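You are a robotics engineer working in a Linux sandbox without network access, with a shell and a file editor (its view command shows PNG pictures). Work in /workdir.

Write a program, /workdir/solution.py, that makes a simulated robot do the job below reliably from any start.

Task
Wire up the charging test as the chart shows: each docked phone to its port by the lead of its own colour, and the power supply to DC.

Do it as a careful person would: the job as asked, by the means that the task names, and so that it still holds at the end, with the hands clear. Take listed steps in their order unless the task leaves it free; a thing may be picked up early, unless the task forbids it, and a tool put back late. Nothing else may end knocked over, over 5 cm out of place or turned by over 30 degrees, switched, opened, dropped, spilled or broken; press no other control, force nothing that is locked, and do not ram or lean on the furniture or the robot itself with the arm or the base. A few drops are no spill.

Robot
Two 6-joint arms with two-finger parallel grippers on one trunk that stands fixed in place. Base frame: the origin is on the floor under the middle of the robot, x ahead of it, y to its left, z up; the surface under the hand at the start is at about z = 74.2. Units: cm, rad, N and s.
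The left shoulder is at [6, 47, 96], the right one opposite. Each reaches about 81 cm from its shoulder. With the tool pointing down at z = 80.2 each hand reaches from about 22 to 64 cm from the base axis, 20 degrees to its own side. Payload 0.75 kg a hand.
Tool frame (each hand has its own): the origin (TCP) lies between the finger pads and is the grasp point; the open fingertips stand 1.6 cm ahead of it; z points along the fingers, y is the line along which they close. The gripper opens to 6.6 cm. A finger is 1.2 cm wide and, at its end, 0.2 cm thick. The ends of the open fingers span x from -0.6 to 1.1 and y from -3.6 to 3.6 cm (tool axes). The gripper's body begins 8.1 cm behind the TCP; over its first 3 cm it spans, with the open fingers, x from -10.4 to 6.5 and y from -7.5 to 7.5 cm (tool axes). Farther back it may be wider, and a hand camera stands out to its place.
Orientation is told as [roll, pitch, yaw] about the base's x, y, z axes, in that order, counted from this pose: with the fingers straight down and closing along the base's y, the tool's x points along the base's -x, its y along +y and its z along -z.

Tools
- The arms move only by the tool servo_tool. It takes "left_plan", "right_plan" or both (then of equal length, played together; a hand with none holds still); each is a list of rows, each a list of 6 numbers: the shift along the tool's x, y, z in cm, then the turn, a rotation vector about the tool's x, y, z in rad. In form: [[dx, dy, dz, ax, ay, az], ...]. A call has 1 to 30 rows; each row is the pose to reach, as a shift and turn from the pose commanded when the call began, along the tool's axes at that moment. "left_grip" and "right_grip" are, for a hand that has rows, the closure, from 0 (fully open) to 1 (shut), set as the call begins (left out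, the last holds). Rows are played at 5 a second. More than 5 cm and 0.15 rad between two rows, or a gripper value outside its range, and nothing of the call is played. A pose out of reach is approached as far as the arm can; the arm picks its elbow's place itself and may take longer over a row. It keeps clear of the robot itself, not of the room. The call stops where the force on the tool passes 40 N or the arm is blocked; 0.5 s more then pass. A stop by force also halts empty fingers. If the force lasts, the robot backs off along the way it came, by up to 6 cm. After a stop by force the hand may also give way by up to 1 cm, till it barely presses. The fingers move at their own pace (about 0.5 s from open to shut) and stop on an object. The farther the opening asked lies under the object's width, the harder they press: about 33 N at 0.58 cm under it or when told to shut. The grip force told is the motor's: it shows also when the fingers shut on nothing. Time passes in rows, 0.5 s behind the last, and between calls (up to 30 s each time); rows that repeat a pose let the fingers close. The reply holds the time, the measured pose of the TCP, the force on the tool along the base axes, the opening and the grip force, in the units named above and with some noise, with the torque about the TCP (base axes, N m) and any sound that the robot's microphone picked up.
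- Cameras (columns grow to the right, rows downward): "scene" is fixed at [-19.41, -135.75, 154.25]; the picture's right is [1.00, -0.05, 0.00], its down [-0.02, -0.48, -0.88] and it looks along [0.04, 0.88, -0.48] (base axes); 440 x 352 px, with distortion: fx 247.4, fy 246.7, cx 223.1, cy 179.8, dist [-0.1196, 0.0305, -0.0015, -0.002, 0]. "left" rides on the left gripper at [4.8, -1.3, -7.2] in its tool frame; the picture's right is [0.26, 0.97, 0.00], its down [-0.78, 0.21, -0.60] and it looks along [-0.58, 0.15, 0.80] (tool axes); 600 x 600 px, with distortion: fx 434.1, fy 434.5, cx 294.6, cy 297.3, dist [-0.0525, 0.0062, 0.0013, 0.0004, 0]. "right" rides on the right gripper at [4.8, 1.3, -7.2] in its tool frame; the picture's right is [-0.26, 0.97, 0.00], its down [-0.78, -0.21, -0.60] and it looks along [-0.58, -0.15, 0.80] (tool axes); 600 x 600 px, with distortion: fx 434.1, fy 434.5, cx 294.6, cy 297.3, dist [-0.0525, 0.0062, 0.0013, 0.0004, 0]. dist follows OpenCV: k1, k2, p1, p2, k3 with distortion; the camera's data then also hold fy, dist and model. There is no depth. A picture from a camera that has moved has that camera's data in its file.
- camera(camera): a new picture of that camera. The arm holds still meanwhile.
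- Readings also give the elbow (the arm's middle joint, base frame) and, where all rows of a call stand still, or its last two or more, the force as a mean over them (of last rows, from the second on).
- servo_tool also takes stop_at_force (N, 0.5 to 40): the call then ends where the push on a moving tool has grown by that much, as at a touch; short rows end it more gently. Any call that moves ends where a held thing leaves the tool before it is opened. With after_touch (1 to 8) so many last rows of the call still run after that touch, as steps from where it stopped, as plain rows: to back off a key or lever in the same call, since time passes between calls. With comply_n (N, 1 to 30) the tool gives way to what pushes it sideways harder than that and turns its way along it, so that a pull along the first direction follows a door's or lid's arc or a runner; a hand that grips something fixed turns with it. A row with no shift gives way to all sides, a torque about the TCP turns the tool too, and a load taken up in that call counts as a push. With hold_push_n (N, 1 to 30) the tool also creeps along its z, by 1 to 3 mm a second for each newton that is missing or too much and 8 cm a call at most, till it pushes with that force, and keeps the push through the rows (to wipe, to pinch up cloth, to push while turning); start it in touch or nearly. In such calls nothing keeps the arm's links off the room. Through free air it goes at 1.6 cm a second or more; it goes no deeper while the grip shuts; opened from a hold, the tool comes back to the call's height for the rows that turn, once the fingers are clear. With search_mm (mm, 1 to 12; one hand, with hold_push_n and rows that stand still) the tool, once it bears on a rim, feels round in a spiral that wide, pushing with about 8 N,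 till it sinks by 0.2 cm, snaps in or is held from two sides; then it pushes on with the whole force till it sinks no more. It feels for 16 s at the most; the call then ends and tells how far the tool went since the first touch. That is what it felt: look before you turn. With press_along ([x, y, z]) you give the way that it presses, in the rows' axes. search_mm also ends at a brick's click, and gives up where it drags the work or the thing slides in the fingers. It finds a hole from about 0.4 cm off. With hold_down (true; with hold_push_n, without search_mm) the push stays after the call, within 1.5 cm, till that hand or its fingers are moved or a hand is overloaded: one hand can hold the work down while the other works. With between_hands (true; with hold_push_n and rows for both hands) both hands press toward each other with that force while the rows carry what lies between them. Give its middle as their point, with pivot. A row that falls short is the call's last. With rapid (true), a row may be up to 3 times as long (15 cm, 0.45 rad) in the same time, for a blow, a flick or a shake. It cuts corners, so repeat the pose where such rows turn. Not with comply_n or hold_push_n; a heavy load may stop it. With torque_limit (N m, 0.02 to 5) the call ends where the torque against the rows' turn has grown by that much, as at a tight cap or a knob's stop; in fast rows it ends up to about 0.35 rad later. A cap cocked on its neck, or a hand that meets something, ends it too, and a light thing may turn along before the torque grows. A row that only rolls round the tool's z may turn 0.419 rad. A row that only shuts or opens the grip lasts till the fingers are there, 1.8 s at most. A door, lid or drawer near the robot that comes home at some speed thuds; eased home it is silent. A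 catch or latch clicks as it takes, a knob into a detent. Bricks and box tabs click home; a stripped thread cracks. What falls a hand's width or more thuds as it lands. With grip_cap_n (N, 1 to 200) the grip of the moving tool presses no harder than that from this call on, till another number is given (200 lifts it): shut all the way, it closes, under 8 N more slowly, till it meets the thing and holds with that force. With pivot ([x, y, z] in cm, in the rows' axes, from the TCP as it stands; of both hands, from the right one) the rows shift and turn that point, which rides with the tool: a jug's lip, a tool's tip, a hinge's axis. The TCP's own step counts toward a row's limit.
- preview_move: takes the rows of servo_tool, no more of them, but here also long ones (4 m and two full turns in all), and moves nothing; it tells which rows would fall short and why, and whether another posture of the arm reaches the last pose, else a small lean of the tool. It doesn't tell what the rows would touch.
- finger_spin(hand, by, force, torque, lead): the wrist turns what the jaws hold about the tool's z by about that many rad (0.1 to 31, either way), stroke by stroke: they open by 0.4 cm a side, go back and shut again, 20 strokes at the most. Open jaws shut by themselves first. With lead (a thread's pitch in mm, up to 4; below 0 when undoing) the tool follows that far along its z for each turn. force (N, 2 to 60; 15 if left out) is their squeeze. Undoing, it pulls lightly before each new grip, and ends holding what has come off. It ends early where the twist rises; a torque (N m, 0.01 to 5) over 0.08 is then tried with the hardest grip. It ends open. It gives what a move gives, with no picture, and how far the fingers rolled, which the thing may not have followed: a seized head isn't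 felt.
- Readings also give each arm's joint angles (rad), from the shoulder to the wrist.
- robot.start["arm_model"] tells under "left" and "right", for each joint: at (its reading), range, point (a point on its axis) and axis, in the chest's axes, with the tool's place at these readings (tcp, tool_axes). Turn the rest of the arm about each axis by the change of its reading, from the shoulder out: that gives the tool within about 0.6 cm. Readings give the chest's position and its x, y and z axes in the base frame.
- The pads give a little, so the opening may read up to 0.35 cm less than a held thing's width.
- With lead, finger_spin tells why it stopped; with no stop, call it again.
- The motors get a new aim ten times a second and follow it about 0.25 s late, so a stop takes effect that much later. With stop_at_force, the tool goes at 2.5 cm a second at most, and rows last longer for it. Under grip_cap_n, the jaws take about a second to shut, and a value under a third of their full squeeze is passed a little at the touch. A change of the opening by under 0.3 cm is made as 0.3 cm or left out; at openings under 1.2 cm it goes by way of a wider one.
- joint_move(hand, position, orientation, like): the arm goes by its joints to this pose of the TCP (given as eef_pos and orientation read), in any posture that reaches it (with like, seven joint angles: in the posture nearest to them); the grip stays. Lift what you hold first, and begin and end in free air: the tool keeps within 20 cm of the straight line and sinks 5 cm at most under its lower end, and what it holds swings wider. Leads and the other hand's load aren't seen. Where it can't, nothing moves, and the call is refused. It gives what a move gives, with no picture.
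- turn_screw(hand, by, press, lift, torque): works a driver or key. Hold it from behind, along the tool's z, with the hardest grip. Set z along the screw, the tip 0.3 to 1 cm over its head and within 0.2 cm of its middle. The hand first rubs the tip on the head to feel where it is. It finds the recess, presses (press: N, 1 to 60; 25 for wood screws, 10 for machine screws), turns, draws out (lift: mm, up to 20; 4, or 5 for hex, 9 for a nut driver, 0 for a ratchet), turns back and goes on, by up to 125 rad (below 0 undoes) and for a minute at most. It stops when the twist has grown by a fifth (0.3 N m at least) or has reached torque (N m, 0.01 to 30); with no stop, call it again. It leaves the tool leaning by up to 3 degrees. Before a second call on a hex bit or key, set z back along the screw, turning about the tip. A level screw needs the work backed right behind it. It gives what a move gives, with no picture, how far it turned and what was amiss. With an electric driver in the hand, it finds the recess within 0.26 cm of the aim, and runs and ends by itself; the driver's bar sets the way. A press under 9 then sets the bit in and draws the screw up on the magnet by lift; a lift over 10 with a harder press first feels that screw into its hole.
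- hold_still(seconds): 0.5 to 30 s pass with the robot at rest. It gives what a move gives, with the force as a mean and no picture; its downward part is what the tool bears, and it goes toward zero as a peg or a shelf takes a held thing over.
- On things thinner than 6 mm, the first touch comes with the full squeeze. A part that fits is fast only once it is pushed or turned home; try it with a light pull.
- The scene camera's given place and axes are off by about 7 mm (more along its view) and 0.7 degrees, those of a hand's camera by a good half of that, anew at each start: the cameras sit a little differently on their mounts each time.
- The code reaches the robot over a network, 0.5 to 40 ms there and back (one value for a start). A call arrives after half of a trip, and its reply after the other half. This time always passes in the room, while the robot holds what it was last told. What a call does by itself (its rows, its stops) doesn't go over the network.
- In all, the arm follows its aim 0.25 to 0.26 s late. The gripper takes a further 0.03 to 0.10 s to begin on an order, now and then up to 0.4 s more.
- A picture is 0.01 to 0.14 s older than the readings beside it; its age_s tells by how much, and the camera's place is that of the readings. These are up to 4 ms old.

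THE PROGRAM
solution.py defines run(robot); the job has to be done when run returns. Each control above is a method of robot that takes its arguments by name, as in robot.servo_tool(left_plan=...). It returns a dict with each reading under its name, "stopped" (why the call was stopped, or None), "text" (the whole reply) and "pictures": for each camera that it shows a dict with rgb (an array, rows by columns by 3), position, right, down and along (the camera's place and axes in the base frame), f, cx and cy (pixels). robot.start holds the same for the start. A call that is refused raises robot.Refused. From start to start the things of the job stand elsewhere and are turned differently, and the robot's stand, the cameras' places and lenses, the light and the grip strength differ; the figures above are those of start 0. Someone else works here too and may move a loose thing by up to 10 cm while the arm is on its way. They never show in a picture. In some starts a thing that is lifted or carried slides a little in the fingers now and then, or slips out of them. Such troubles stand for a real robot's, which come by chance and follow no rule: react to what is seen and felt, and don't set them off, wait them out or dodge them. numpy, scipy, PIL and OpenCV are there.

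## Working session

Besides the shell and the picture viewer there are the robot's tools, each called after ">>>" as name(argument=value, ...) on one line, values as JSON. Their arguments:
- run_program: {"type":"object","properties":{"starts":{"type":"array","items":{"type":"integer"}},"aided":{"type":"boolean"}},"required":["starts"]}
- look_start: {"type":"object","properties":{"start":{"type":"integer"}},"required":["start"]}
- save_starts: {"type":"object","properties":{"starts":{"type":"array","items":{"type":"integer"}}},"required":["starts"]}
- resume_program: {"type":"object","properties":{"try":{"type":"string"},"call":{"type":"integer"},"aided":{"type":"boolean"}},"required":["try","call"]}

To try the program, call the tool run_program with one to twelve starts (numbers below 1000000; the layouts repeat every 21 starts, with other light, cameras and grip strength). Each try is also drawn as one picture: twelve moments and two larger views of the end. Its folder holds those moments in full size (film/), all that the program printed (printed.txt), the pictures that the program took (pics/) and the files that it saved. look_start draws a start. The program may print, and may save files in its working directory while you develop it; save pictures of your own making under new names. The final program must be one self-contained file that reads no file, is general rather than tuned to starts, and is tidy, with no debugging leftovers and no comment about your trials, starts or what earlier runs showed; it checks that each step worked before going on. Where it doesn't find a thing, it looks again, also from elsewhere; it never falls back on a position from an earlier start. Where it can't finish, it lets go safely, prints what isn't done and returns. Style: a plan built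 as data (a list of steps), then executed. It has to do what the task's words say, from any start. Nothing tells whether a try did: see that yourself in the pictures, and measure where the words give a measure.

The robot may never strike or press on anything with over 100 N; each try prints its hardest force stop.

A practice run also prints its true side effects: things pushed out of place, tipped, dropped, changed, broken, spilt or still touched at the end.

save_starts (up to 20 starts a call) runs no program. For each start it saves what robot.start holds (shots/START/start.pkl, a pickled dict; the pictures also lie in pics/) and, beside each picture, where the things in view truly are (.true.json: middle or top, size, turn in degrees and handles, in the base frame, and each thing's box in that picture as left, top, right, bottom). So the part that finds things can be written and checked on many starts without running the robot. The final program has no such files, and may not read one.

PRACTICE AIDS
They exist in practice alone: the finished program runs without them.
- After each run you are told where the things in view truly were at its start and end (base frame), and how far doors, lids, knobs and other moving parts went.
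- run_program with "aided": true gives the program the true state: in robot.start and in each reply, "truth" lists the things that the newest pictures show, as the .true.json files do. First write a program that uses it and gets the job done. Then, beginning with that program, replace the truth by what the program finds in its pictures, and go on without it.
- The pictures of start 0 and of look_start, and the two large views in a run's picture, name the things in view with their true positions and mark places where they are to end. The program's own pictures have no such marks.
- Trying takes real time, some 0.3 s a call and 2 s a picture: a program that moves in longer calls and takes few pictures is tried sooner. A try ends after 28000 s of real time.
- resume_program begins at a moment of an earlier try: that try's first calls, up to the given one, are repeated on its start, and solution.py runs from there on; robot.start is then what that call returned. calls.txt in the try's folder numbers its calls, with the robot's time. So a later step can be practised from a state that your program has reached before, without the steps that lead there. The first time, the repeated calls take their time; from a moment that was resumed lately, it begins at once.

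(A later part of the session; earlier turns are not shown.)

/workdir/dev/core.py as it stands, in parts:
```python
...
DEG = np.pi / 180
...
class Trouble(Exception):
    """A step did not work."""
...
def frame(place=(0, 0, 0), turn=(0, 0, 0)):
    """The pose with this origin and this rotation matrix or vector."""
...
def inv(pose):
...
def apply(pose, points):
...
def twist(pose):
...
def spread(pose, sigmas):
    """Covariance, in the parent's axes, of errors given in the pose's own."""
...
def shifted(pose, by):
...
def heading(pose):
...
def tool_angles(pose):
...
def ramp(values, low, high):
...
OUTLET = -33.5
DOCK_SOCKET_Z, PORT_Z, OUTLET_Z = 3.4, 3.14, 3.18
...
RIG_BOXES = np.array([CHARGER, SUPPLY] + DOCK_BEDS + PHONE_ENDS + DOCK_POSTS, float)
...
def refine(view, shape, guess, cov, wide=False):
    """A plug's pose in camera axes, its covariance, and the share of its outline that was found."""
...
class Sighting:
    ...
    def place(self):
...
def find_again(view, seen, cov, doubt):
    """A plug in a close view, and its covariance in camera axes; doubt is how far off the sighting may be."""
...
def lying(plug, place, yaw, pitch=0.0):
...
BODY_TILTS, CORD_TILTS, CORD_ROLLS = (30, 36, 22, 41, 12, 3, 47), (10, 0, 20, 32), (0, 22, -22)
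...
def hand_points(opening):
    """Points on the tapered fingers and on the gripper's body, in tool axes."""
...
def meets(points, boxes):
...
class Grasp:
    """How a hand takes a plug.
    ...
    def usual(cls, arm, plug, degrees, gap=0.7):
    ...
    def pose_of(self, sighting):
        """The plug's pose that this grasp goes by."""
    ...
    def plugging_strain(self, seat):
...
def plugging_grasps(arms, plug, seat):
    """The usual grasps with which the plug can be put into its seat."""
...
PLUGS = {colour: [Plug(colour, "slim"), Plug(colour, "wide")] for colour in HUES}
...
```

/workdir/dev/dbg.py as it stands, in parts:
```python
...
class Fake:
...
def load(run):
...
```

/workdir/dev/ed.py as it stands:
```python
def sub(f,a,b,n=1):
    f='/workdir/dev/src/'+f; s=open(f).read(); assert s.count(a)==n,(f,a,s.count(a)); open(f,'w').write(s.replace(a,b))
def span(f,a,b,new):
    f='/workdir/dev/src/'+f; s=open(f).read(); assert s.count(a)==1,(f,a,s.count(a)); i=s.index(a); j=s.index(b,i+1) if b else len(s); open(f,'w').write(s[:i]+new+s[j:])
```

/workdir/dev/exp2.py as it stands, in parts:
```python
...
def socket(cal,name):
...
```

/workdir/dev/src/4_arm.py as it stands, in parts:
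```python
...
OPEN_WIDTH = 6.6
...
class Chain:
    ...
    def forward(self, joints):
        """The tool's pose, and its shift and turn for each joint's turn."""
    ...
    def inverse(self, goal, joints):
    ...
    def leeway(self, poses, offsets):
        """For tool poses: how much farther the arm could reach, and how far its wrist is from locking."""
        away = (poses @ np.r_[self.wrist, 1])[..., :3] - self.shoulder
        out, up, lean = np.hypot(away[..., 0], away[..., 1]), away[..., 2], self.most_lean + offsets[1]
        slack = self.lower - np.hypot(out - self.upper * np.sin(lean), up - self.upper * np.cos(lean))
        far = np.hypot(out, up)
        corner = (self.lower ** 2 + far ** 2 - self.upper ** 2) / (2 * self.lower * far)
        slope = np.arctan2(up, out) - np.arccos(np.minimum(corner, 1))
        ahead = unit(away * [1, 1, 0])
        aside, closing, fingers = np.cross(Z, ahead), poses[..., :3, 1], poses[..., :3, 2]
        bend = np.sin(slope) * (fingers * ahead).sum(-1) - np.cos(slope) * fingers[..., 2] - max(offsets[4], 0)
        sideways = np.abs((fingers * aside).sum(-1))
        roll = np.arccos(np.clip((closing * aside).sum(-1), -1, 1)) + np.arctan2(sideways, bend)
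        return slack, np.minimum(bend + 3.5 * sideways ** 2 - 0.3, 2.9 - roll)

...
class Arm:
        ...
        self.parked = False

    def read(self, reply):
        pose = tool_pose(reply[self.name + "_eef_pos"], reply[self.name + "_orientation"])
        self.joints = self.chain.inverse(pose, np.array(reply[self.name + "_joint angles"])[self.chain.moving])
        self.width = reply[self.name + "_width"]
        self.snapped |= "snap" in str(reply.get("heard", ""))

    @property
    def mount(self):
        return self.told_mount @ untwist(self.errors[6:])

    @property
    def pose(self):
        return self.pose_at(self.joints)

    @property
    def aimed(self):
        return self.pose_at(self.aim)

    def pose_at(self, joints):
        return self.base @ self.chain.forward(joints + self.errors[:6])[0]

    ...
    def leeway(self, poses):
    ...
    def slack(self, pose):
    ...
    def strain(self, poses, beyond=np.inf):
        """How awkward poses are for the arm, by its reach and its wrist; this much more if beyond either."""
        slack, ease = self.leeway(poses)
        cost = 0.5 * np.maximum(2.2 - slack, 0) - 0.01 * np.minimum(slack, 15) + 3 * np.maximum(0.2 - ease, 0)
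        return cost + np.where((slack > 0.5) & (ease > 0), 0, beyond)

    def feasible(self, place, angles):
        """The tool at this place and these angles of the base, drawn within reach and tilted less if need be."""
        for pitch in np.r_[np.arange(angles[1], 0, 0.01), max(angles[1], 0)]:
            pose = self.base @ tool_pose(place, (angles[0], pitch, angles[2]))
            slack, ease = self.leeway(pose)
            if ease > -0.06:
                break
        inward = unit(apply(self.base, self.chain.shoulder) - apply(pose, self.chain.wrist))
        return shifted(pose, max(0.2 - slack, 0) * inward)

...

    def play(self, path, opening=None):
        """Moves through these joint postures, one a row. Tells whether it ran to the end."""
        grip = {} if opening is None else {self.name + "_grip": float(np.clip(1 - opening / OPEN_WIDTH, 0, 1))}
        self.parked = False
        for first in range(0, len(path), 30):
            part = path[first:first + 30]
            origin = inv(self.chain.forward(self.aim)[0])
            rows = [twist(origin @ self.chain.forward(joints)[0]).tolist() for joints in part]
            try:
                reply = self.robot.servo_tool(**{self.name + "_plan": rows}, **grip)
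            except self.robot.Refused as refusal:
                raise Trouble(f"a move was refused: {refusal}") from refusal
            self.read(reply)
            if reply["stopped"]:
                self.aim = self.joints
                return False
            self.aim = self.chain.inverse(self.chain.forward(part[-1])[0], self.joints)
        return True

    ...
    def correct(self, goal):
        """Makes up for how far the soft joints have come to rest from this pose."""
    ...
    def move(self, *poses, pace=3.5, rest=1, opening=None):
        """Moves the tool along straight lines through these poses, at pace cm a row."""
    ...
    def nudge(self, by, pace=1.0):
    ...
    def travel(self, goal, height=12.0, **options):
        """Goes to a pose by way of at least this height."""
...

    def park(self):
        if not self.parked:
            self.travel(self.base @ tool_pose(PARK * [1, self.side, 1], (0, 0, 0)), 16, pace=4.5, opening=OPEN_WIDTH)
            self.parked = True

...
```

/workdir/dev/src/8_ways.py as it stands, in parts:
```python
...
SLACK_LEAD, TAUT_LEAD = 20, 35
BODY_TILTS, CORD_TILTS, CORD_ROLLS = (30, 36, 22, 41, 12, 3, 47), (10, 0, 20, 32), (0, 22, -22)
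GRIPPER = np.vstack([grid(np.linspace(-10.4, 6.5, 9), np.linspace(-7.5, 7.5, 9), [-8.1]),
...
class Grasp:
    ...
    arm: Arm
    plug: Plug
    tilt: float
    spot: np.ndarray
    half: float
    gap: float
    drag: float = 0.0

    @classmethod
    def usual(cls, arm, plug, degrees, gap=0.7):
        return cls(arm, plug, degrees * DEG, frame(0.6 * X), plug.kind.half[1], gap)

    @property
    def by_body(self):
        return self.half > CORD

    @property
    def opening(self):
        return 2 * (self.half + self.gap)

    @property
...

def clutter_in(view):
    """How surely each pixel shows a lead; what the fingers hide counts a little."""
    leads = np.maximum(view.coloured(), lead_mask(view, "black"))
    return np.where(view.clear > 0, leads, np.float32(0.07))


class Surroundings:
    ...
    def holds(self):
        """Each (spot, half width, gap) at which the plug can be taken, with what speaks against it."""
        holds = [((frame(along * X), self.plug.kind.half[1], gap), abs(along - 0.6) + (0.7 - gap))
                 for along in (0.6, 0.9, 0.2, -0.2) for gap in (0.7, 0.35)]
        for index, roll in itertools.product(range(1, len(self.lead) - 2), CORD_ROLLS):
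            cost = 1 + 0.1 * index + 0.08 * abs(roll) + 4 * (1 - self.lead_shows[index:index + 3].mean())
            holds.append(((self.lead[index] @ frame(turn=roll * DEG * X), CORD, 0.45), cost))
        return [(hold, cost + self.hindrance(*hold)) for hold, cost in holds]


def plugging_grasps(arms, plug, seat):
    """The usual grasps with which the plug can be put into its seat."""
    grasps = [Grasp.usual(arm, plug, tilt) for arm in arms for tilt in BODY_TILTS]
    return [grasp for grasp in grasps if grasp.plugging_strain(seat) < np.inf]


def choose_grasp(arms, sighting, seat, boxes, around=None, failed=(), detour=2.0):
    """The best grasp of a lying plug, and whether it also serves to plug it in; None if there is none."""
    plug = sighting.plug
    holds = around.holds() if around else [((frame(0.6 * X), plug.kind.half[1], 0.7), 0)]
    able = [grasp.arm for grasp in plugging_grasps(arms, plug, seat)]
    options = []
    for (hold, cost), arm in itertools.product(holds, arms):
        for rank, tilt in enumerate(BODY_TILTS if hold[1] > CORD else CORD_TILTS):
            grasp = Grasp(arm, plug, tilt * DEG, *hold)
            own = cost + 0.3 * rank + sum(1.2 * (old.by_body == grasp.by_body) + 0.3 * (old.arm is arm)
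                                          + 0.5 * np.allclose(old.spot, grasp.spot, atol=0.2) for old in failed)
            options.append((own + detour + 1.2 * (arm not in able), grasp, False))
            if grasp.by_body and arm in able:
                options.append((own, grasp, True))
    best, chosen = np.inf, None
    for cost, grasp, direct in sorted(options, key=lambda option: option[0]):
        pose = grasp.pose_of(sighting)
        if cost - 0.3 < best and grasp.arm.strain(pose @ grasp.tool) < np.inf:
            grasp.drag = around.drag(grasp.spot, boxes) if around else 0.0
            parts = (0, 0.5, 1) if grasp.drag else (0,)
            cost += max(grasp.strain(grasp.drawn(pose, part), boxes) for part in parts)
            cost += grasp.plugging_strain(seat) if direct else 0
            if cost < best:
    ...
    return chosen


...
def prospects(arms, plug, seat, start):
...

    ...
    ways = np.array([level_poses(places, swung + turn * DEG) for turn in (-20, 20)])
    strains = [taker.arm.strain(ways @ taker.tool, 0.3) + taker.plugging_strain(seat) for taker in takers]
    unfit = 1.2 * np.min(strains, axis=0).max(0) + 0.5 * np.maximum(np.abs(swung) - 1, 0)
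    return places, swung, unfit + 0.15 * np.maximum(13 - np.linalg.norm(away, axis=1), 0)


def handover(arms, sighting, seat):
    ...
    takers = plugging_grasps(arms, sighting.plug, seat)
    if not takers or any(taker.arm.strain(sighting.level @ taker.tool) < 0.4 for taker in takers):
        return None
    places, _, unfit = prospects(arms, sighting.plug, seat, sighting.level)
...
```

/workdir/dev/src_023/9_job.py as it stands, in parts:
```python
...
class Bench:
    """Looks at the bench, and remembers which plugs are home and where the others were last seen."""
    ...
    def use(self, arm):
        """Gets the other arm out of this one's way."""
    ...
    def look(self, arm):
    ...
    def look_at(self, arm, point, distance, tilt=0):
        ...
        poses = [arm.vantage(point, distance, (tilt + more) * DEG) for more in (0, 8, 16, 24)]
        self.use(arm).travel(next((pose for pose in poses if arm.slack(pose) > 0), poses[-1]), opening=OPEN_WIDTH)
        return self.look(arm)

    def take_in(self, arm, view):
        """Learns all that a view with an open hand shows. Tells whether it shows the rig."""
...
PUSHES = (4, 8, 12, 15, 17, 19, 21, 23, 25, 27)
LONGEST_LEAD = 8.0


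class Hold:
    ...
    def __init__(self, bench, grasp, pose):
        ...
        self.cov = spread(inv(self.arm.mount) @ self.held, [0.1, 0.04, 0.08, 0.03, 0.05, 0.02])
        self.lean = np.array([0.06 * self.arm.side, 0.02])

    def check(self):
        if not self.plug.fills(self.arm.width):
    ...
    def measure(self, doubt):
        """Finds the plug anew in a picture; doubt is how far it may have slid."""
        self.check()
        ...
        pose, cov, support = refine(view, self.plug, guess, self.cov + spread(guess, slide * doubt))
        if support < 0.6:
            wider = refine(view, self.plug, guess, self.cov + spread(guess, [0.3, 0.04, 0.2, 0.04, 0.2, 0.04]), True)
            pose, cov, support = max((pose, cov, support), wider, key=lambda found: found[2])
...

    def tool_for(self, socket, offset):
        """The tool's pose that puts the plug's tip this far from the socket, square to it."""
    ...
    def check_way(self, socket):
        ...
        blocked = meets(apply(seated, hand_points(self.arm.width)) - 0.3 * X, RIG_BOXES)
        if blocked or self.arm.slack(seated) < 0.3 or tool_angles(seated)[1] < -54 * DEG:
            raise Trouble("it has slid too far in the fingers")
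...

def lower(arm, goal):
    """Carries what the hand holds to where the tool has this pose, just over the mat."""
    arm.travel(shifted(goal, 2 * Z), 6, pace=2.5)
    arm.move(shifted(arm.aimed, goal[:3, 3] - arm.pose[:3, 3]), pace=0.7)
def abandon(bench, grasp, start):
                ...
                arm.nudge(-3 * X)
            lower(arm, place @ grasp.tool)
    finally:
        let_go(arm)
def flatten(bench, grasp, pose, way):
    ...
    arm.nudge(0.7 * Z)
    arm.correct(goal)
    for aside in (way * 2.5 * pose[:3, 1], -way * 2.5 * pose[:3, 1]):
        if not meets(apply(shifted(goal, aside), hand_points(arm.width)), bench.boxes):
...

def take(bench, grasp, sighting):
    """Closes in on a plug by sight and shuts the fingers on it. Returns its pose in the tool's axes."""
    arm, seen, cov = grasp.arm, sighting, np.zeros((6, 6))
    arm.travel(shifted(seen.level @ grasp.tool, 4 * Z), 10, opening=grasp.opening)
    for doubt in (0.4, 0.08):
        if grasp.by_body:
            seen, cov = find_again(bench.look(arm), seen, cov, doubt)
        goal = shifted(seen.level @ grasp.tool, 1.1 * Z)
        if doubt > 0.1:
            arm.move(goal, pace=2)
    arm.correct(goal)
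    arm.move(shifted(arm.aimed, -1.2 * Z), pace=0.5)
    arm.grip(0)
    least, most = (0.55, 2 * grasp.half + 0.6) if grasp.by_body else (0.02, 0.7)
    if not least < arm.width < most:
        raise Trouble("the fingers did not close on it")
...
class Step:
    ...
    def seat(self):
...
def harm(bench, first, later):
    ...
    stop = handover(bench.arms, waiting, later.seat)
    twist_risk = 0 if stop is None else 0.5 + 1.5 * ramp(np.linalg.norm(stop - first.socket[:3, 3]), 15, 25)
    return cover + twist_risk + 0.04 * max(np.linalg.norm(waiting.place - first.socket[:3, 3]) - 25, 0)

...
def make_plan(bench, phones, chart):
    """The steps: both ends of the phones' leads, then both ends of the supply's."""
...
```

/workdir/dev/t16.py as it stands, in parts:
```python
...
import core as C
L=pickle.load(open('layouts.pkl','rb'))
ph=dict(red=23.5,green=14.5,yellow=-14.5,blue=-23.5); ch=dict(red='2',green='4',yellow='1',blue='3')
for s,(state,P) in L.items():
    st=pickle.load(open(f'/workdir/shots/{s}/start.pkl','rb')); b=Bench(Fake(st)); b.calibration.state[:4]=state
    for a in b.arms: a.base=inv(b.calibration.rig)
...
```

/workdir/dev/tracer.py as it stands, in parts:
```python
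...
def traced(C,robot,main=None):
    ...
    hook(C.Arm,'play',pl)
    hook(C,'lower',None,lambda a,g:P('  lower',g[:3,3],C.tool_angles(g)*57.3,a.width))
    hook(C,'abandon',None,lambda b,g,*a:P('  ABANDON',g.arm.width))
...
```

View /workdir/dev/z.png

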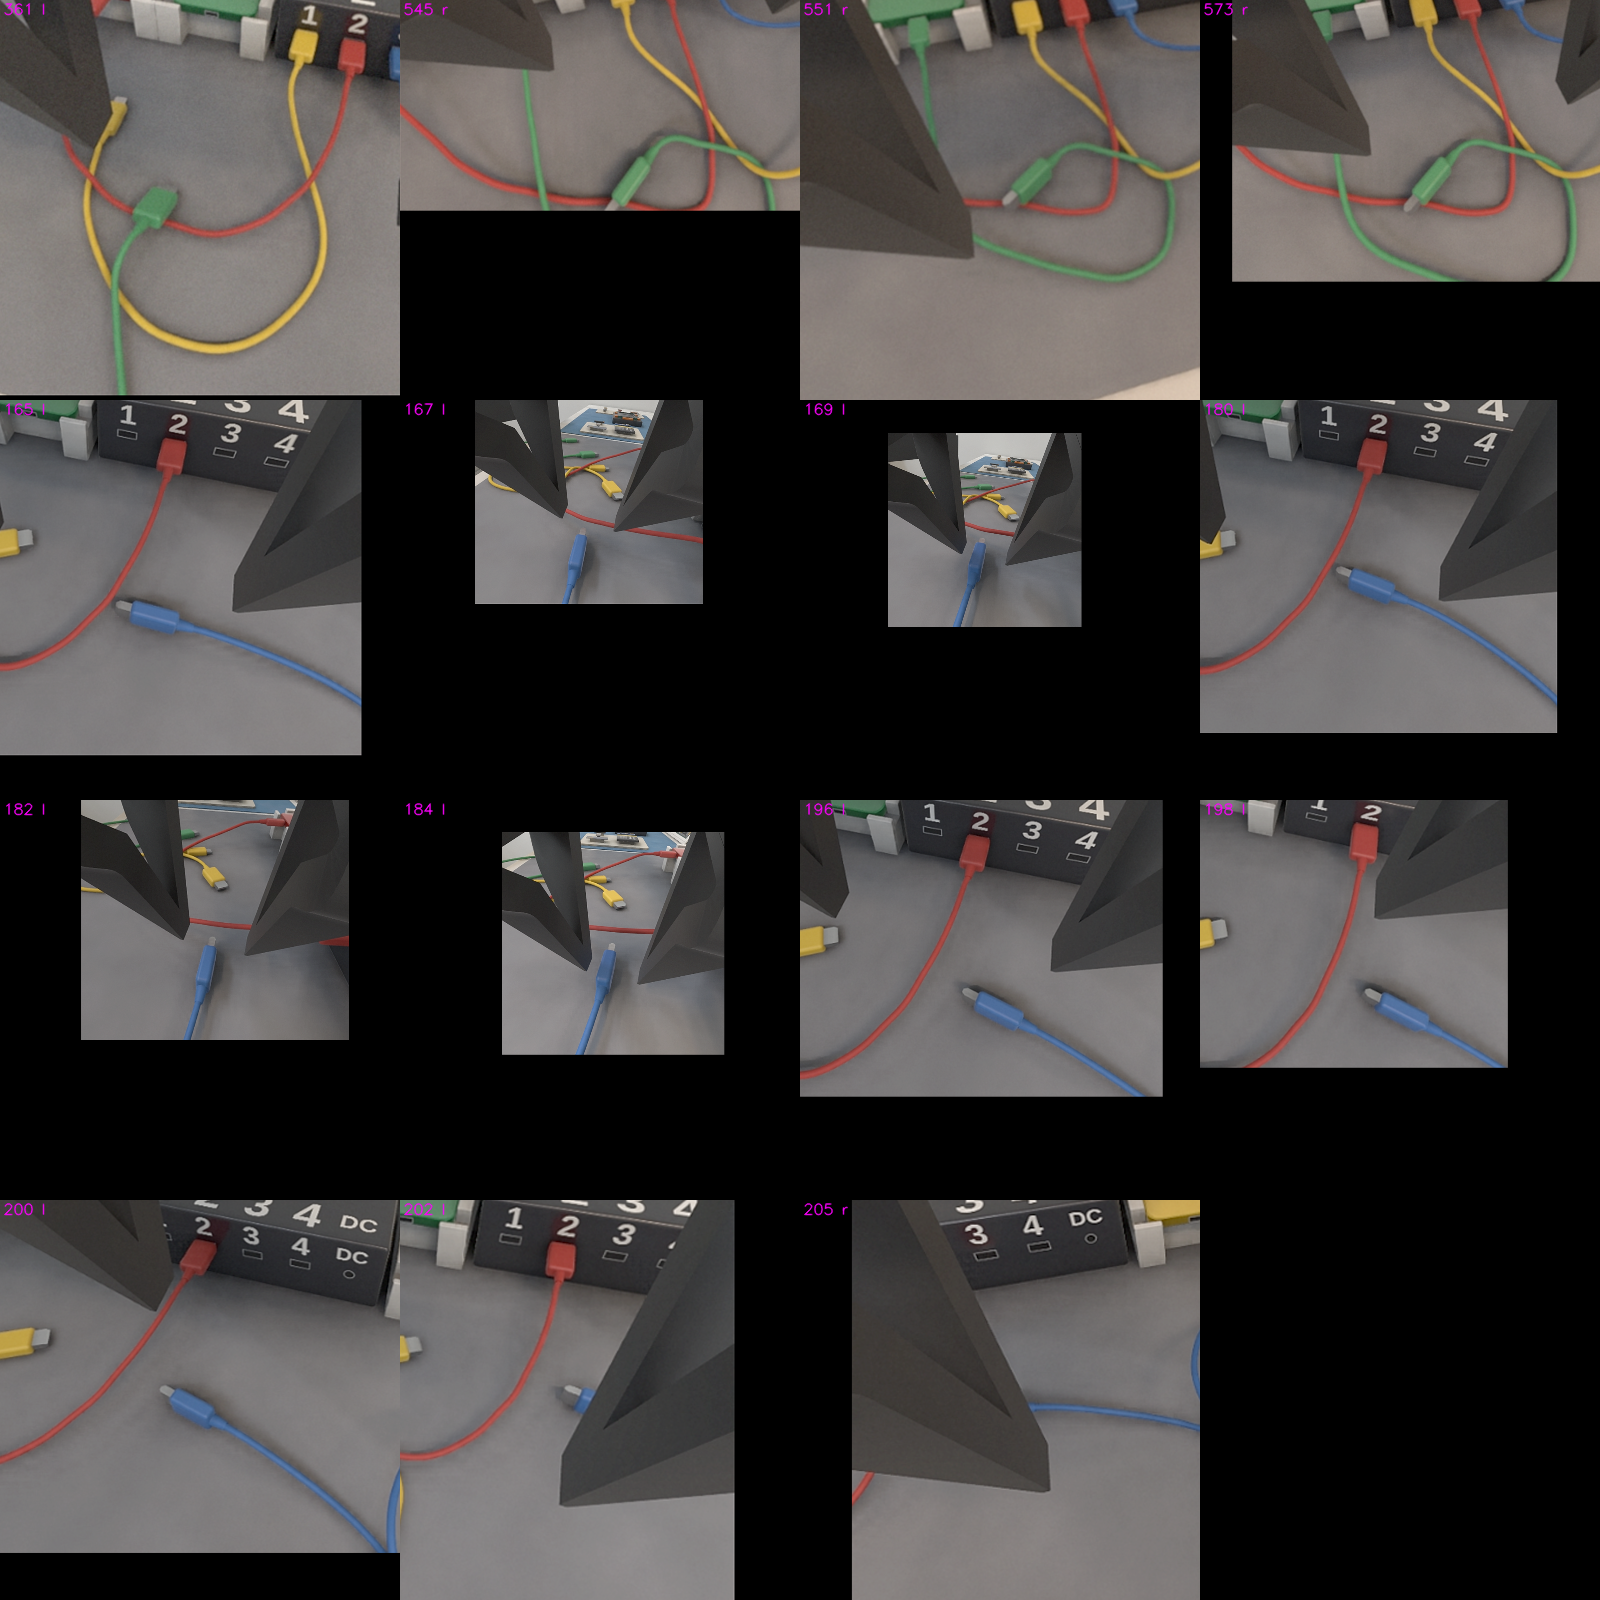

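```bash
cd /workdir/dev && python3 - <<'E'
from ed import *
f='9_job.py'
sub(f,'''        self.lean = np.array([0.06 * self.arm.side, 0.02])
''','''        self.lean = np.array([0.06 * self.arm.side, 0.02])
        self.support, self.misses = 0.45, 0
''')
span(f,'''        if support < 0.6:
            wider''','    def tool_for','''        if support < PLAIN:
            wider = refine(view, self.plug, guess, self.cov + spread(guess, [0.3, 0.04, 0.2, 0.04, 0.2, 0.04]), True)
            if wider[2] > max(PLAIN, support + 0.08):
                pose, cov, support = wider
        if support > min(PLAIN, self.support):
            self.held, self.cov, self.support = arm.mount @ pose, cov, support
        self.misses = 0 if support > 0.45 else self.misses + 1
        if self.misses == 3:
            raise Trouble("it does not lie in the fingers as it should")

''')
sub(f,'''        """Finds the plug anew in a picture; doubt is how far it may have slid."""''','''        """Finds the plug anew in a picture that shows it plainly; doubt is how far it may have slid."""''')
sub(f,'LONGEST_LEAD = 8.0\n','LONGEST_LEAD = 8.0\nPLAIN = 0.6\n')
sub(f,'self.arm.slack(seated) < 0.3','self.arm.slack(seated) < 0.1')
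span(f,'def take(','    arm.correct(goal)\n    arm.move(shifted(arm.aimed, -1.2','''def take(bench, grasp, sighting):
    """Closes in on a plug by sight and shuts the fingers on it. Returns its pose in the tool's axes."""
    arm, seen, cov = grasp.arm, sighting, np.zeros((6, 6))
    goal = grasp.pose_of(seen) @ grasp.tool
    arm.travel(shifted(goal, 4 * Z), 10, opening=grasp.opening)
    if arm.astray:
        raise Trouble("the hand did not get there")
    for doubt in (0.4, 0.08):
        if grasp.by_body:
            seen, cov = find_again(bench.look(arm), seen, cov, doubt)
            as_it_lies = grasp.strain(seen.stance) < np.inf
            goal = (seen.stance if as_it_lies else frame(seen.place, heading(seen.pose) * Z)) @ grasp.tool
        if doubt > 0.1:
            arm.move(shifted(goal, 1.1 * Z), pace=2)
''')
sub(f,'''    arm.correct(goal)
    arm.move(shifted(arm.aimed, -1.2 * Z), pace=0.5)''','''    arm.correct(shifted(goal, 1.1 * Z))
    arm.move(shifted(arm.aimed, -1.2 * Z), pace=0.5)''')
sub(f,'''        self.use(arm).travel(next((pose for pose in poses if arm.slack(pose) > 0), poses[-1]), opening=OPEN_WIDTH)
''','''        self.use(arm).travel(next((pose for pose in poses if arm.slack(pose) > 0), poses[-1]), opening=OPEN_WIDTH)
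        if arm.astray:
            arm.reset()
''')
sub(f,'''def lower(arm, goal):
    """Carries what the hand holds to where the tool has this pose, just over the mat."""
    arm.travel(shifted(goal, 2 * Z), 6, pace=2.5)''','''def lower(arm, goal, height=6):
    """Carries what the hand holds, at this height, to where the tool has this pose just over the mat."""
    arm.travel(shifted(goal, 2 * Z), height, pace=2.5)''')
sub(f,'''            lower(arm, place @ grasp.tool)
    finally''','''            lower(arm, place @ grasp.tool, 9)
    finally''')
sub(f,'''    twist_risk = 0 if stop is None else 0.5 + 1.5 * ramp(np.linalg.norm(stop - first.socket[:3, 3]), 15, 25)
''','''    loops = (moved.place[1] - waiting.place[1]) * (first.socket[1, 3] - later.socket[1, 3]) < 0
    span = 0 if stop is None else max(np.linalg.norm(stop - first.socket[:3, 3]) - 15, 0)
    twist_risk = 0.4 * (stop is not None) + (0.014 if loops else 0.004) * span ** 2
''')
f='4_arm.py'
sub(f,'''    def pose_at(self, joints):''','''    @property
    def astray(self):
        """Whether the hand, in free air, is farther from its aim than soft joints explain."""
        miss = twist(inv(self.aimed) @ self.pose)
        return np.linalg.norm(miss[:3]) > 4 or np.linalg.norm(miss[3:]) > 0.2

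    def pose_at(self, joints):''')
sub(f,'''    def park(self):''','''    def reset(self):
        """Takes the arm up and then by its joints to its aim, whatever posture it has got into."""
        goal, like = self.aim, np.zeros(7)
        pose, like[self.chain.moving], self.aim = self.chain.forward(goal)[0], goal, self.joints
        self.nudge(max(14 - self.pose[2, 3], 0) * Z, pace=3)
        self.order(self.robot.joint_move, hand=self.name, position=pose[:3, 3].tolist(),
                   orientation=tool_angles(pose).tolist(), like=like.tolist())
        self.aim = self.chain.inverse(pose, self.joints)

    def park(self):''')
sub(f,'''            try:
                reply = self.robot.servo_tool(**{self.name + "_plan": rows}, **grip)
            except self.robot.Refused as refusal:
                raise Trouble(f"a move was refused: {refusal}") from refusal
            self.read(reply)
            if reply["stopped"]:
''','''            if self.order(self.robot.servo_tool, **{self.name + "_plan": rows}, **grip)["stopped"]:
''')
sub(f,'''    def play(self, path, opening=None):''','''    def order(self, control, **arguments):
        try:
            reply = control(**arguments)
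        except self.robot.Refused as refusal:
            raise Trouble(f"a move was refused: {refusal}") from refusal
        self.read(reply)
        return reply

    def play(self, path, opening=None):''')
E
sed -i "s/hook(C,'lower',None,lambda a,g:/hook(C,'lower',None,lambda a,g,*x:/" tracer.py; sh build.sh; cat exp3.py; python3 t16.py; cat > t22.py <<'E'
from dbg import *
L=pickle.load(open('layouts.pkl','rb'))
ph=dict(red=23.5,green=14.5,yellow=-14.5,blue=-23.5); ch=dict(red='2',green='4',yellow='1',blue='3')
for s,(state,P) in L.items():
    st=pickle.load(open(f'/workdir/shots/{s}/start.pkl','rb')); b=Bench(Fake(st)); b.calibration.state[:4]=state
    for a in b.arms: a.base=inv(b.calibration.rig)
    out=[]
    for step in sorted(make_plan(b,ph,ch),key=lambda s:-s.socket[1,3]):
        G=plugging_grasps(b.arms,step.plug,step.seat)
        if not G: out.append(step.name+' NONE'); continue
        g=min(G,key=lambda g:g.plugging_strain(step.seat)+.3*BODY_TILTS.index(round(g.tilt/DEG)))
        sl,e=g.arm.leeway(step.seat@g.tool)
        if sl<2 or g.tilt!=30*DEG or e<.2: out.append('%s:%s%.0f s%.1f e%.2f'%(step.name[4:].split()[0],g.arm.name[0],g.tilt/DEG,sl,e))
    print(s,*out,sep=' | ')
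E
python3 t22.py
```

```text
from exp2 import *
def tail(a): return [l[:90] for l in a.reply['text'].split('\n') if not l.startswith(('left','right','t:','chest','stops'))]
def align(e,a,sock):
    def nudge(d): return a.move(shifted(a.pose_at(a.aim),sock[:3,:3]@d),pace=1,rest=0)
    a.move(e.tool_for(sock,(-4.5,0,0)),pace=1.5); nudge([1.5,0,0]); t=e.tip(a,sock); nudge(np.r_[1.3,-t[1:3,3]])
    e.inhand(a,'peck',.06)
    for i in range(14):
        t=e.tip(a,sock); err=-t[1:3,3]; x=t[0,3]; P('  step',eul(t))
        if x>-.05: break
        nudge(np.r_[.22,np.clip(.5*err,-.12,.12)])
def pusher(e,a,sock):
    t=e.tip(a,sock); base=a.aim; q0=a.joints; x0=t[0,3]; P0=a.pose; f0=a.force@sock[:3,:3]
    def push(F,side=0,up=0,rows=2,turn=(0,0,0)):
        t=e.tip(a,sock)
        T,J=a.chain.forward(a.joints+a.errors[:6]); w=sock[:3,:3]@[F,side,up]; r=(T@e.tipT())[:3,3]-T[:3,3]
        q=a.joints_for(shifted(P0,sock[:3,0]*max(0,t[0,3]-x0)))
        aim=base+q-q0+J.T@np.r_[w,np.cross(r,w)+sock[:3,:3]@turn]/JOINT_STIFFNESS
        n=int(np.linalg.norm((a.pose_at(aim)-a.pose_at(a.aim))[:3,3])/2)+1
        ok=a.play([a.aim+(aim-a.aim)*k/n for k in range(1,n+1)]+[aim]*(rows-1)); t=e.tip(a,sock)
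        P('  push',F,side,up,turn,eul(t),a.force@sock[:3,:3]-f0,'gap %.1f'%np.linalg.norm((a.pose_at(aim)-a.pose)[:3,3]),aim-a.joints,a.width,tail(a))
        return ok and 'snap' not in a.reply['text']
    return push
def finish(e,a,sock):
    e.look(a,'pushed')
    a.play([a.aim+(a.joints-a.aim)*k/4 for k in (1,2,3,4,4)]); P('  relaxed',eul(e.tip(a,sock)),a.force@sock[:3,:3]); e.inhand(a,'relaxed',.2)
    a.grip(a.width+.8); e.look(a,'open'); a.move(shifted(a.pose_at(a.aim),3*Z),shifted(a.pose,8*Z-4*sock[:3,0]),pace=1.5); a.grip(6.6); e.look(a,'after')
    P([(t['name'],apply(inv(sock),t['centre']),t['yaw'],t['tilt']) for t in e.seen if 'plug' in t['name'] and np.linalg.norm(apply(inv(sock),t['centre']))<5])
0 0.3s bs yw rsNONE rw bw ys(l 9 c0.2) gw(l 30 c1.2) gs/12 DCNONE ly(HOPELESS)
1 0.2s rs rw bw bs gw ys(l 25 c1.0) yw gs/12 DC ly
2 0.2s bs(l 10 c0.3) rs rw bw ys(l 34 c1.9) yw gs gw DC ly?
3 0.3s bs rw ys yw gs(l 5 c1.1) rs(r 15 c0.8) bw(r 12 c0.4) gw(l 22 c0.8) DCNONE ly(HOPELESS)
4 0.2s rs rw bw bs ys(l 26 c1.1) yw gs/12 gw DC ly
5 0.2s rw bw bs ys(l 15 c0.4) rs yw gw(l 29 c2.6) gs DC ly(HOPELESS)
6 0.3s bs yw rs(r 23 c1.0) bw rw gw(l 14 c0.5) ys(l 11 c0.3) gs DC(r 29 c0.9) ly(HOPELESS)
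7 0.2s bs(l 15 c0.6) rw bw gw ys rs yw gs DCNONE ly
8 0.2s rs yw rw bw bs ys gw(l 26 c0.9) gs/12 DC ly(HOPELESS)
9 0.2s rs yw rw bw(r 21 c0.7) bs ys(l 11 c0.4) gw gs/3 DCNONE ly
10 0.2s bs ys(l 13 c0.4) gs rs yw rw gw(l 22 c1.4) bw DC ly
11 0.2s rs rw bw bs gw yw(l 10 c0.1) ys(l 27 c1.2) gs/3 DC ly
12 0.3s rs(r 14 c1.8) rw bw bs gw yw(l 11 c0.9) ys(l 12 c0.4) gs(l 26 c1.6) DC ly(HOPELESS)
13 0.2s bw bs ys(l 3 c0.0) rw gw(l 25 c0.9) rs yw gs DCNONE lyNONE
14 0.2s rw? bw ys(l 13 c1.1) gw(l 15 c0.3) rs yw gs/3 bs? DC(r 19 c0.7) ly
15 0.2s bw(r 14 c0.6) bs ys(l 29 c1.2) rs yw rw gw(l 33 c4.3) gs/3 DC ly
16 0.3s gw(l 20 c0.8) yw gs/3 rs(r 6 c0.1) rw(r 23 c1.2) bw bs ysNONE DC ly(r 17 c0.8)
17 0.2s bs rs ys(l 9 c0.2) yw rw bw gw(l 30 c1.2) gs DC ly
18 0.2s bs rw bw ys(l 34 c1.4) yw gwNONE rs gs DC ly?
19 0.3s bs rs(r 12 c1.1) gs(l 8 c1.7) yw rw bw(r 13 c0.2) ys gw(l 22 c1.0) DCNONE lyNONE
20 0.2s rs rw bw bs gw(l 0 c0.6) yw gs ys(l 27 c1.0) DC ly(r 16 c1.0)
0 | 2:r30 s2.0 e1.10 | the supply NONE
1 | red:l30 s16.3 e0.06
2 | red:l30 s21.6 e0.17 | DC:l36 s0.7 e1.23 | supply:r30 s12.5 e0.16
3 | green:l36 s2.6 e0.90 | blue:r22 s21.5 e0.13 | the supply NONE
4 | red:l22 s15.3 e0.17 | green:l30 s15.0 e0.15
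5 | 1:r36 s2.1 e1.09 | the supply NONE
6 | blue:r30 s21.7 e0.05 | the supply NONE
7 | red:l22 s24.1 e0.07
8 | blue:r30 s22.6 e0.09 | the supply NONE
9 | red:l30 s22.1 e0.07 | supply:r30 s20.5 e0.13
10 | supply:r22 s25.4 e0.06
11 | red:l22 s19.4 e0.15
12 | green:l47 s1.3 e0.93 | blue:r30 s22.3 e0.05 | the supply NONE
13 | supply:r22 s26.3 e0.04
14 | red:l22 s23.4 e0.05 | green:l30 s21.4 e0.19 | yellow:r36 s2.7 e1.03
15 | 4:r36 s2.8 e0.83 | supply:r22 s12.3 e0.23
16 | supply:r22 s18.8 e0.12
17 | blue:r30 s19.2 e0.10 | supply:r22 s20.2 e0.06
18 | red:l30 s21.8 e0.14 | DC:l36 s1.3 e1.23 | supply:r30 s14.6 e0.14
19 | green:l41 s0.7 e0.97 | 1:r30 s1.8 e1.00 | blue:r30 s20.7 e0.04 | the supply NONE
20 | 3:l36 s2.6 e1.06 | supply:r22 s21.3 e0.13
```

```bash
cd /workdir/dev && cat > t23.py <<'E'
from dbg import *
L=pickle.load(open('layouts.pkl','rb'))
plug=PLUGS['black'][0]; seat=frame((0.03,OUTLET,OUTLET_Z))@frame(-plug.kind.half[0]*X)
for s,(state,P) in L.items():
    st=pickle.load(open(f'/workdir/shots/{s}/start.pkl','rb')); b=Bench(Fake(st)); b.calibration.state[:4]=state
    for a in b.arms: a.base=inv(b.calibration.rig)
    a=b.arms[1]; out=[]
    for t in (30,22,17,12,7):
        g=Grasp.usual(a,plug,t); out.append('%d: %.2f %.2f'%(t,a.leeway(seat@g.tool)[1]+.3,a.leeway(shifted(seat,-3*X)@g.tool)[1]+.3))
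    pl=[lying(plug,T[:3,3],heading(T)) for c,k,T in P if c=='black']
    print(s,state,*out,'picks',*[np.array([a.leeway(p@Grasp.usual(a,plug,t).tool)[1]+.3 for t in (30,22,17,12)]) for p in pl],sep=' ')
for t in (30,22,17,12,7):
    print(t,[not meets(apply(shifted(seat,.15*X)@Grasp(a,plug,t*DEG,frame(x*X),.56,.7).tool,hand_points(2.5))+np.arange(5)[:,None,None]*Z,RIG_BOXES) for x in (.9,.6,.2,-.2)])
E
python3 t23.py
```

```text
0 [52.65 -6.45 74.11 -0.13] 30: 0.19 0.17 22: 0.33 0.30 17: 0.42 0.38 12: 0.52 0.47 7: 0.61 0.57 picks [1.01 0.95 0.82 0.73] [0.82 0.74 0.62 0.56]
1 [53.01  3.63 74.16 -0.15] 30: 0.57 0.59 22: 0.56 0.55 17: 0.58 0.56 12: 0.63 0.59 7: 0.68 0.64 picks [0.92 1.   0.84 0.74] [0.74 0.81 0.66 0.56]
2 [54.61  9.36 74.16  0.14] 30: 0.46 0.41 22: 0.62 0.56 17: 0.71 0.65 12: 0.80 0.74 7: 0.88 0.82 picks [0.86 0.8  0.79 0.8 ]
3 [ 53.8  -13.19  74.2   -0.12] 30: 0.06 0.01 22: 0.27 0.22 17: 0.40 0.34 12: 0.51 0.46 7: 0.62 0.57 picks [0.65 0.54 0.53 0.54] [0.26 0.28 0.32 0.38]
4 [50.07  4.27 74.15 -0.23] 30: 0.78 0.84 22: 0.64 0.66 17: 0.60 0.60 12: 0.60 0.58 7: 0.63 0.60 picks [1.07 0.83 0.73 0.68] [0.8  0.59 0.52 0.5 ]
5 [51.18 -9.54 74.17 -0.19] 30: 0.14 0.13 22: 0.27 0.24 17: 0.36 0.33 12: 0.46 0.42 7: 0.55 0.51 picks [0.78 1.01 0.87 0.74] [0.61 0.85 0.72 0.58]
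6 [ 54.38 -11.05  74.18  -0.09] 30: 0.10 0.05 22: 0.31 0.25 17: 0.43 0.37 12: 0.54 0.49 7: 0.64 0.59 picks [-0.23  0.01  0.15  0.29] [-0.1   0.09  0.2   0.32]
7 [48.25 10.76 74.07  0.03] 30: 0.54 0.54 22: 0.58 0.56 17: 0.62 0.59 12: 0.68 0.64 7: 0.74 0.70 picks [1.25 1.24 1.1  1.01] [1.15 1.04 0.92 0.83]
8 [50.33 -6.91 74.15 -0.04] 30: 0.09 0.05 22: 0.29 0.24 17: 0.40 0.35 12: 0.51 0.46 7: 0.61 0.57 picks [0.55 0.47 0.47 0.49] [0.15 0.2  0.26 0.34]
9 [50.25  6.46 74.1   0.01] 30: 0.43 0.42 22: 0.51 0.48 17: 0.58 0.54 12: 0.65 0.60 7: 0.72 0.67 picks [1.06 0.87 0.8  0.77] [0.77 0.64 0.6  0.6 ]
10 [51.06 -4.13 74.14 -0.14] 30: 0.27 0.27 22: 0.36 0.34 17: 0.43 0.40 12: 0.51 0.47 7: 0.59 0.55 picks [0.83 0.8  0.67 0.59] [0.55 0.57 0.46 0.4 ]
11 [50.54  6.62 74.13 -0.05] 30: 0.51 0.52 22: 0.54 0.53 17: 0.59 0.56 12: 0.64 0.60 7: 0.70 0.66 picks [0.68 0.59 0.58 0.6 ] [0.32 0.34 0.39 0.45]
12 [ 56.29 -14.82  74.11  -0.18] 30: 0.09 0.04 22: 0.29 0.24 17: 0.41 0.36 12: 0.52 0.47 7: 0.62 0.58 picks [0.35 0.37 0.42 0.48] [-0.11  0.1   0.23  0.36]
13 [51.52 -6.49 74.27 -0.19] 30: 0.25 0.26 22: 0.34 0.32 17: 0.41 0.38 12: 0.49 0.45 7: 0.57 0.53 picks [-0.17  0.03  0.16  0.29] [-0.23  0.    0.14  0.27]
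14 [51.39 14.86 74.14  0.08] 30: 0.62 0.60 22: 0.68 0.65 17: 0.73 0.69 12: 0.79 0.74 7: 0.85 0.80 picks [0.3  0.44 0.53 0.62] [0.1  0.31 0.43 0.55]
15 [53.07  4.06 74.15  0.19] 30: 0.33 0.27 22: 0.53 0.47 17: 0.64 0.58 12: 0.75 0.69 7: 0.83 0.78 picks [1.16 0.97 0.86 0.79] [0.99 0.75 0.66 0.61]
16 [49.9   2.43 74.09  0.09] 30: 0.25 0.21 22: 0.42 0.37 17: 0.52 0.47 12: 0.62 0.57 7: 0.71 0.67 picks [0.47 0.47 0.5  0.55] [0.19 0.27 0.34 0.42]
17 [50.55 -2.87 74.14  0.07] 30: 0.16 0.11 22: 0.36 0.31 17: 0.48 0.42 12: 0.59 0.54 7: 0.69 0.64 picks [0.82 0.64 0.59 0.58] [0.45 0.37 0.37 0.4 ]
18 [53.52  8.63 74.18  0.11] 30: 0.44 0.40 22: 0.58 0.53 17: 0.67 0.62 12: 0.76 0.70 7: 0.83 0.78 picks [0.6  0.59 0.61 0.65]
19 [ 57.1  -13.88  74.15  -0.13] 30: 0.12 0.06 22: 0.33 0.27 17: 0.45 0.39 12: 0.56 0.51 7: 0.67 0.62 picks [0.23 0.35 0.43 0.52] [-0.01  0.2   0.32  0.45]
20 [52.44 -0.21 74.17 -0.06] 30: 0.31 0.30 22: 0.43 0.39 17: 0.51 0.47 12: 0.59 0.55 7: 0.67 0.63 picks [0.45 0.42 0.44 0.48] [0.06 0.16 0.25 0.34]
30 [True, True, True, True]
22 [True, True, True, True]
17 [False, True, True, True]
12 [False, False, False, True]
7 [False, False, False, False]
```

```bash
cd /workdir/dev && python3 - <<'E'
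from ed import *
f='4_arm.py'
sub(f,'bend + 3.5 * sideways ** 2 - 0.3,','bend + 3.5 * sideways ** 2 - 0.17,')
sub(f,'3 * np.maximum(0.2 - ease, 0)','2.5 * np.maximum(0.28 - ease, 0)')
sub(f,'if ease > -0.06:','if ease > -0.04:')
sub(f,'(slack > 0.5) & (ease > 0)','(slack > 0.35) & (ease > 0)')
f='8_ways.py'
sub(f,'BODY_TILTS, CORD_TILTS, CORD_ROLLS = (30, 36, 22, 41, 12, 3, 47), (10, 0, 20, 32), (0, 22, -22)','''BODY_TILTS, BODY_SPOTS = (30, 36, 22, 41, 17, 12, 46, 3), (0.6, 0.9, 0.2, -0.2)
CORD_TILTS, CORD_ROLLS = (10, 0, 20, 32), (0, 22, -22)''')
sub(f,'''    @classmethod
    def usual(cls, arm, plug, degrees, gap=0.7):
        return cls(arm, plug, degrees * DEG, frame(0.6 * X), plug.kind.half[1], gap)

''','')
sub(f,'''        holds = [((frame(along * X), self.plug.kind.half[1], gap), abs(along - 0.6) + (0.7 - gap))
                 for along in (0.6, 0.9, 0.2, -0.2) for gap in (0.7, 0.35)]
''','''        holds = body_holds(self.plug)
''')
sub(f,'''def clutter_in(view):''','''def body_holds(plug, gaps=(0.7, 0.35)):
    """Each (spot, half width, gap) for taking a plug by its body, with what speaks against it."""
    return [((frame(along * X), plug.kind.half[1], gap), abs(along - 0.6) + (0.7 - gap))
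            for along in BODY_SPOTS for gap in gaps]


def clutter_in(view):''')
span(f,'def plugging_grasps','def choose_grasp','''def plugging_grasps(arms, plug, seat):
    """For each arm and tilt that allow it, the best grasp for putting the plug into its seat, and its cost."""
    found = []
    for arm, (rank, tilt) in itertools.product(arms, enumerate(BODY_TILTS)):
        grasps = [(Grasp(arm, plug, tilt * DEG, *hold), cost) for hold, cost in body_holds(plug, [0.7])]
        costs = [cost + 0.3 * rank + grasp.plugging_strain(seat) for grasp, cost in grasps]
        if min(costs) < np.inf:
            found.append((grasps[np.argmin(costs)][0], min(costs)))
    return found


''')
sub(f,'''[((frame(0.6 * X), plug.kind.half[1], 0.7), 0)]''','body_holds(plug, [0.7])')
sub(f,'able = [grasp.arm for grasp in plugging_grasps(arms, plug, seat)]','able = [grasp.arm for grasp, _ in plugging_grasps(arms, plug, seat)]')
sub(f,'''    strains = [taker.arm.strain(ways @ taker.tool, 0.3) + taker.plugging_strain(seat) for taker in takers]
''','''    strains = [taker.arm.strain(ways @ taker.tool, 1.0) + cost for taker, cost in takers]
''')
sub(f,'''    if not takers or any(taker.arm.strain(sighting.level @ taker.tool) < 0.4 for taker in takers):
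''','''    costs = np.array([(cost, taker.arm.strain(sighting.level @ taker.tool)) for taker, cost in takers])
    if not takers or costs.sum(1).min() < costs[:, 0].min() + 1.5:
''')
E
sh build.sh; sed -i 's/G=plugging_grasps(b.arms,step.plug,step.seat)/G=plugging_grasps(b.arms,step.plug,step.seat)/; s/g=min(G,key=.*/g,c=min(G,key=lambda g:g[1])/; s/if sl<2 or g.tilt!=30\*DEG or e<.2: out.append(.*/if c>.35: out.append("%s:%s%.0f x%.1f s%.1f e%.2f c%.1f"%(step.name[4:].split()[0],g.arm.name[0],g.tilt\/DEG,g.spot[0,3],sl,e,c))/' t22.py; python3 t22.py; python3 t16.py
```

```text
0 | supply:r30 x0.6 s25.0 e0.02 c0.5
1
2 | DC:l36 x0.6 s0.7 e1.23 c1.1
3 | supply:r22 x0.6 s24.0 e0.10 c1.0
4 | red:l30 x0.6 s17.5 e0.11 c0.4
5 | supply:r22 x0.6 s26.5 e0.10 c1.0
6 | supply:r22 x0.6 s22.7 e0.14 c0.9
7 | red:l30 x0.6 s24.9 e0.07 c0.4
8 | supply:r22 x0.6 s24.1 e0.12 c1.0
9
10
11
12 | green:l41 x0.6 s0.5 e1.04 c1.8 | supply:r22 x0.6 s23.5 e0.12 c1.0
13 | supply:r30 x0.6 s25.5 e0.08 c0.4
14 | red:l30 x0.6 s24.6 e0.03 c0.5
15
16 | supply:r30 x0.6 s20.6 e0.08 c0.4
17 | supply:r22 x0.6 s20.2 e0.19 c0.8
18 | DC:l36 x0.6 s1.3 e1.23 c0.8
19 | green:l41 x0.6 s0.7 e1.10 c1.7 | supply:r22 x0.6 s21.4 e0.16 c0.9
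20
0 0.9s bs yw rs(r 9 c0.4) rw bw ys(l 17 c0.8) gw(l 32 c2.1) gs DCNONE ly
1 0.8s rs rw bw bs gw ys(l 35 c2.3) yw gs DC ly
2 0.8s bs rs rw bw ys(l 38 c2.1) yw gs gw DC ly?
3 0.9s yw bs rs(r 21 c1.5) rw bw ys gw(l 25 c1.7) gs DCNONE ly
4 0.8s rs rw bw bs ys(l 36 c2.0) yw gs gw DC ly
5 0.8s rw bw bs ys(l 23 c1.5) rs yw gw(l 30 c2.9) gs DC ly
6 1.1s bs yw rs(r 30 c2.3) bw rw gw(l 18 c0.8) ys gs DC/12 ly/17
7 0.8s bs(l 25 c1.5) rw bw gw ys rs yw gs DCNONE ly
8 0.8s rs yw rw bw bs ys gw(l 29 c1.5) gs DC ly
9 0.9s rs rw bw(r 24 c1.2) bs ys(l 22 c0.7) yw gw gs DCNONE ly
10 0.8s bs rw ys(l 24 c0.8) gw(l 24 c1.9) gs rsNONE yw bw DC ly
11 0.9s rs rw bw bs gw ys(l 35 c2.9) yw gs/17 DC ly
12 0.9s rs(r 24 c2.1) rw bw bs gw yw(l 11 c1.1) ys(l 19 c2.3) gs DC ly/17
13 0.8s bw bs ys(l 15 c0.4) rw gw(l 28 c1.3) rs yw gs DC/12 ly/12
14 0.5s rw? bw ys(l 14 c1.2) yw gs/12 gw rsNONE bs? DC(r 22 c1.3) ly
15 1.0s bw(r 12 c2.0) bs ys(l 34 c2.1) rs yw rw gw(l 35 c2.9) gs/12 DC ly
16 1.0s bs rw(r 25 c1.9) gw ys(l 36 c2.2) yw gs/17 rs(r 15 c0.7) bw DC ly
17 0.9s bs rs ys(l 17 c0.7) yw rw bw gw(l 33 c1.9) gs DC ly
18 0.8s bs rw bw ys(l 35 c2.2) yw gw rs gs DC ly?
19 0.9s bs rs(r 13 c1.6) gs(l 8 c2.6) yw rw bw ys gw(l 22 c1.9) DC ly/17
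20 0.9s rs rw bw bs gw ys(l 35 c2.1) yw gs DC ly/17
```

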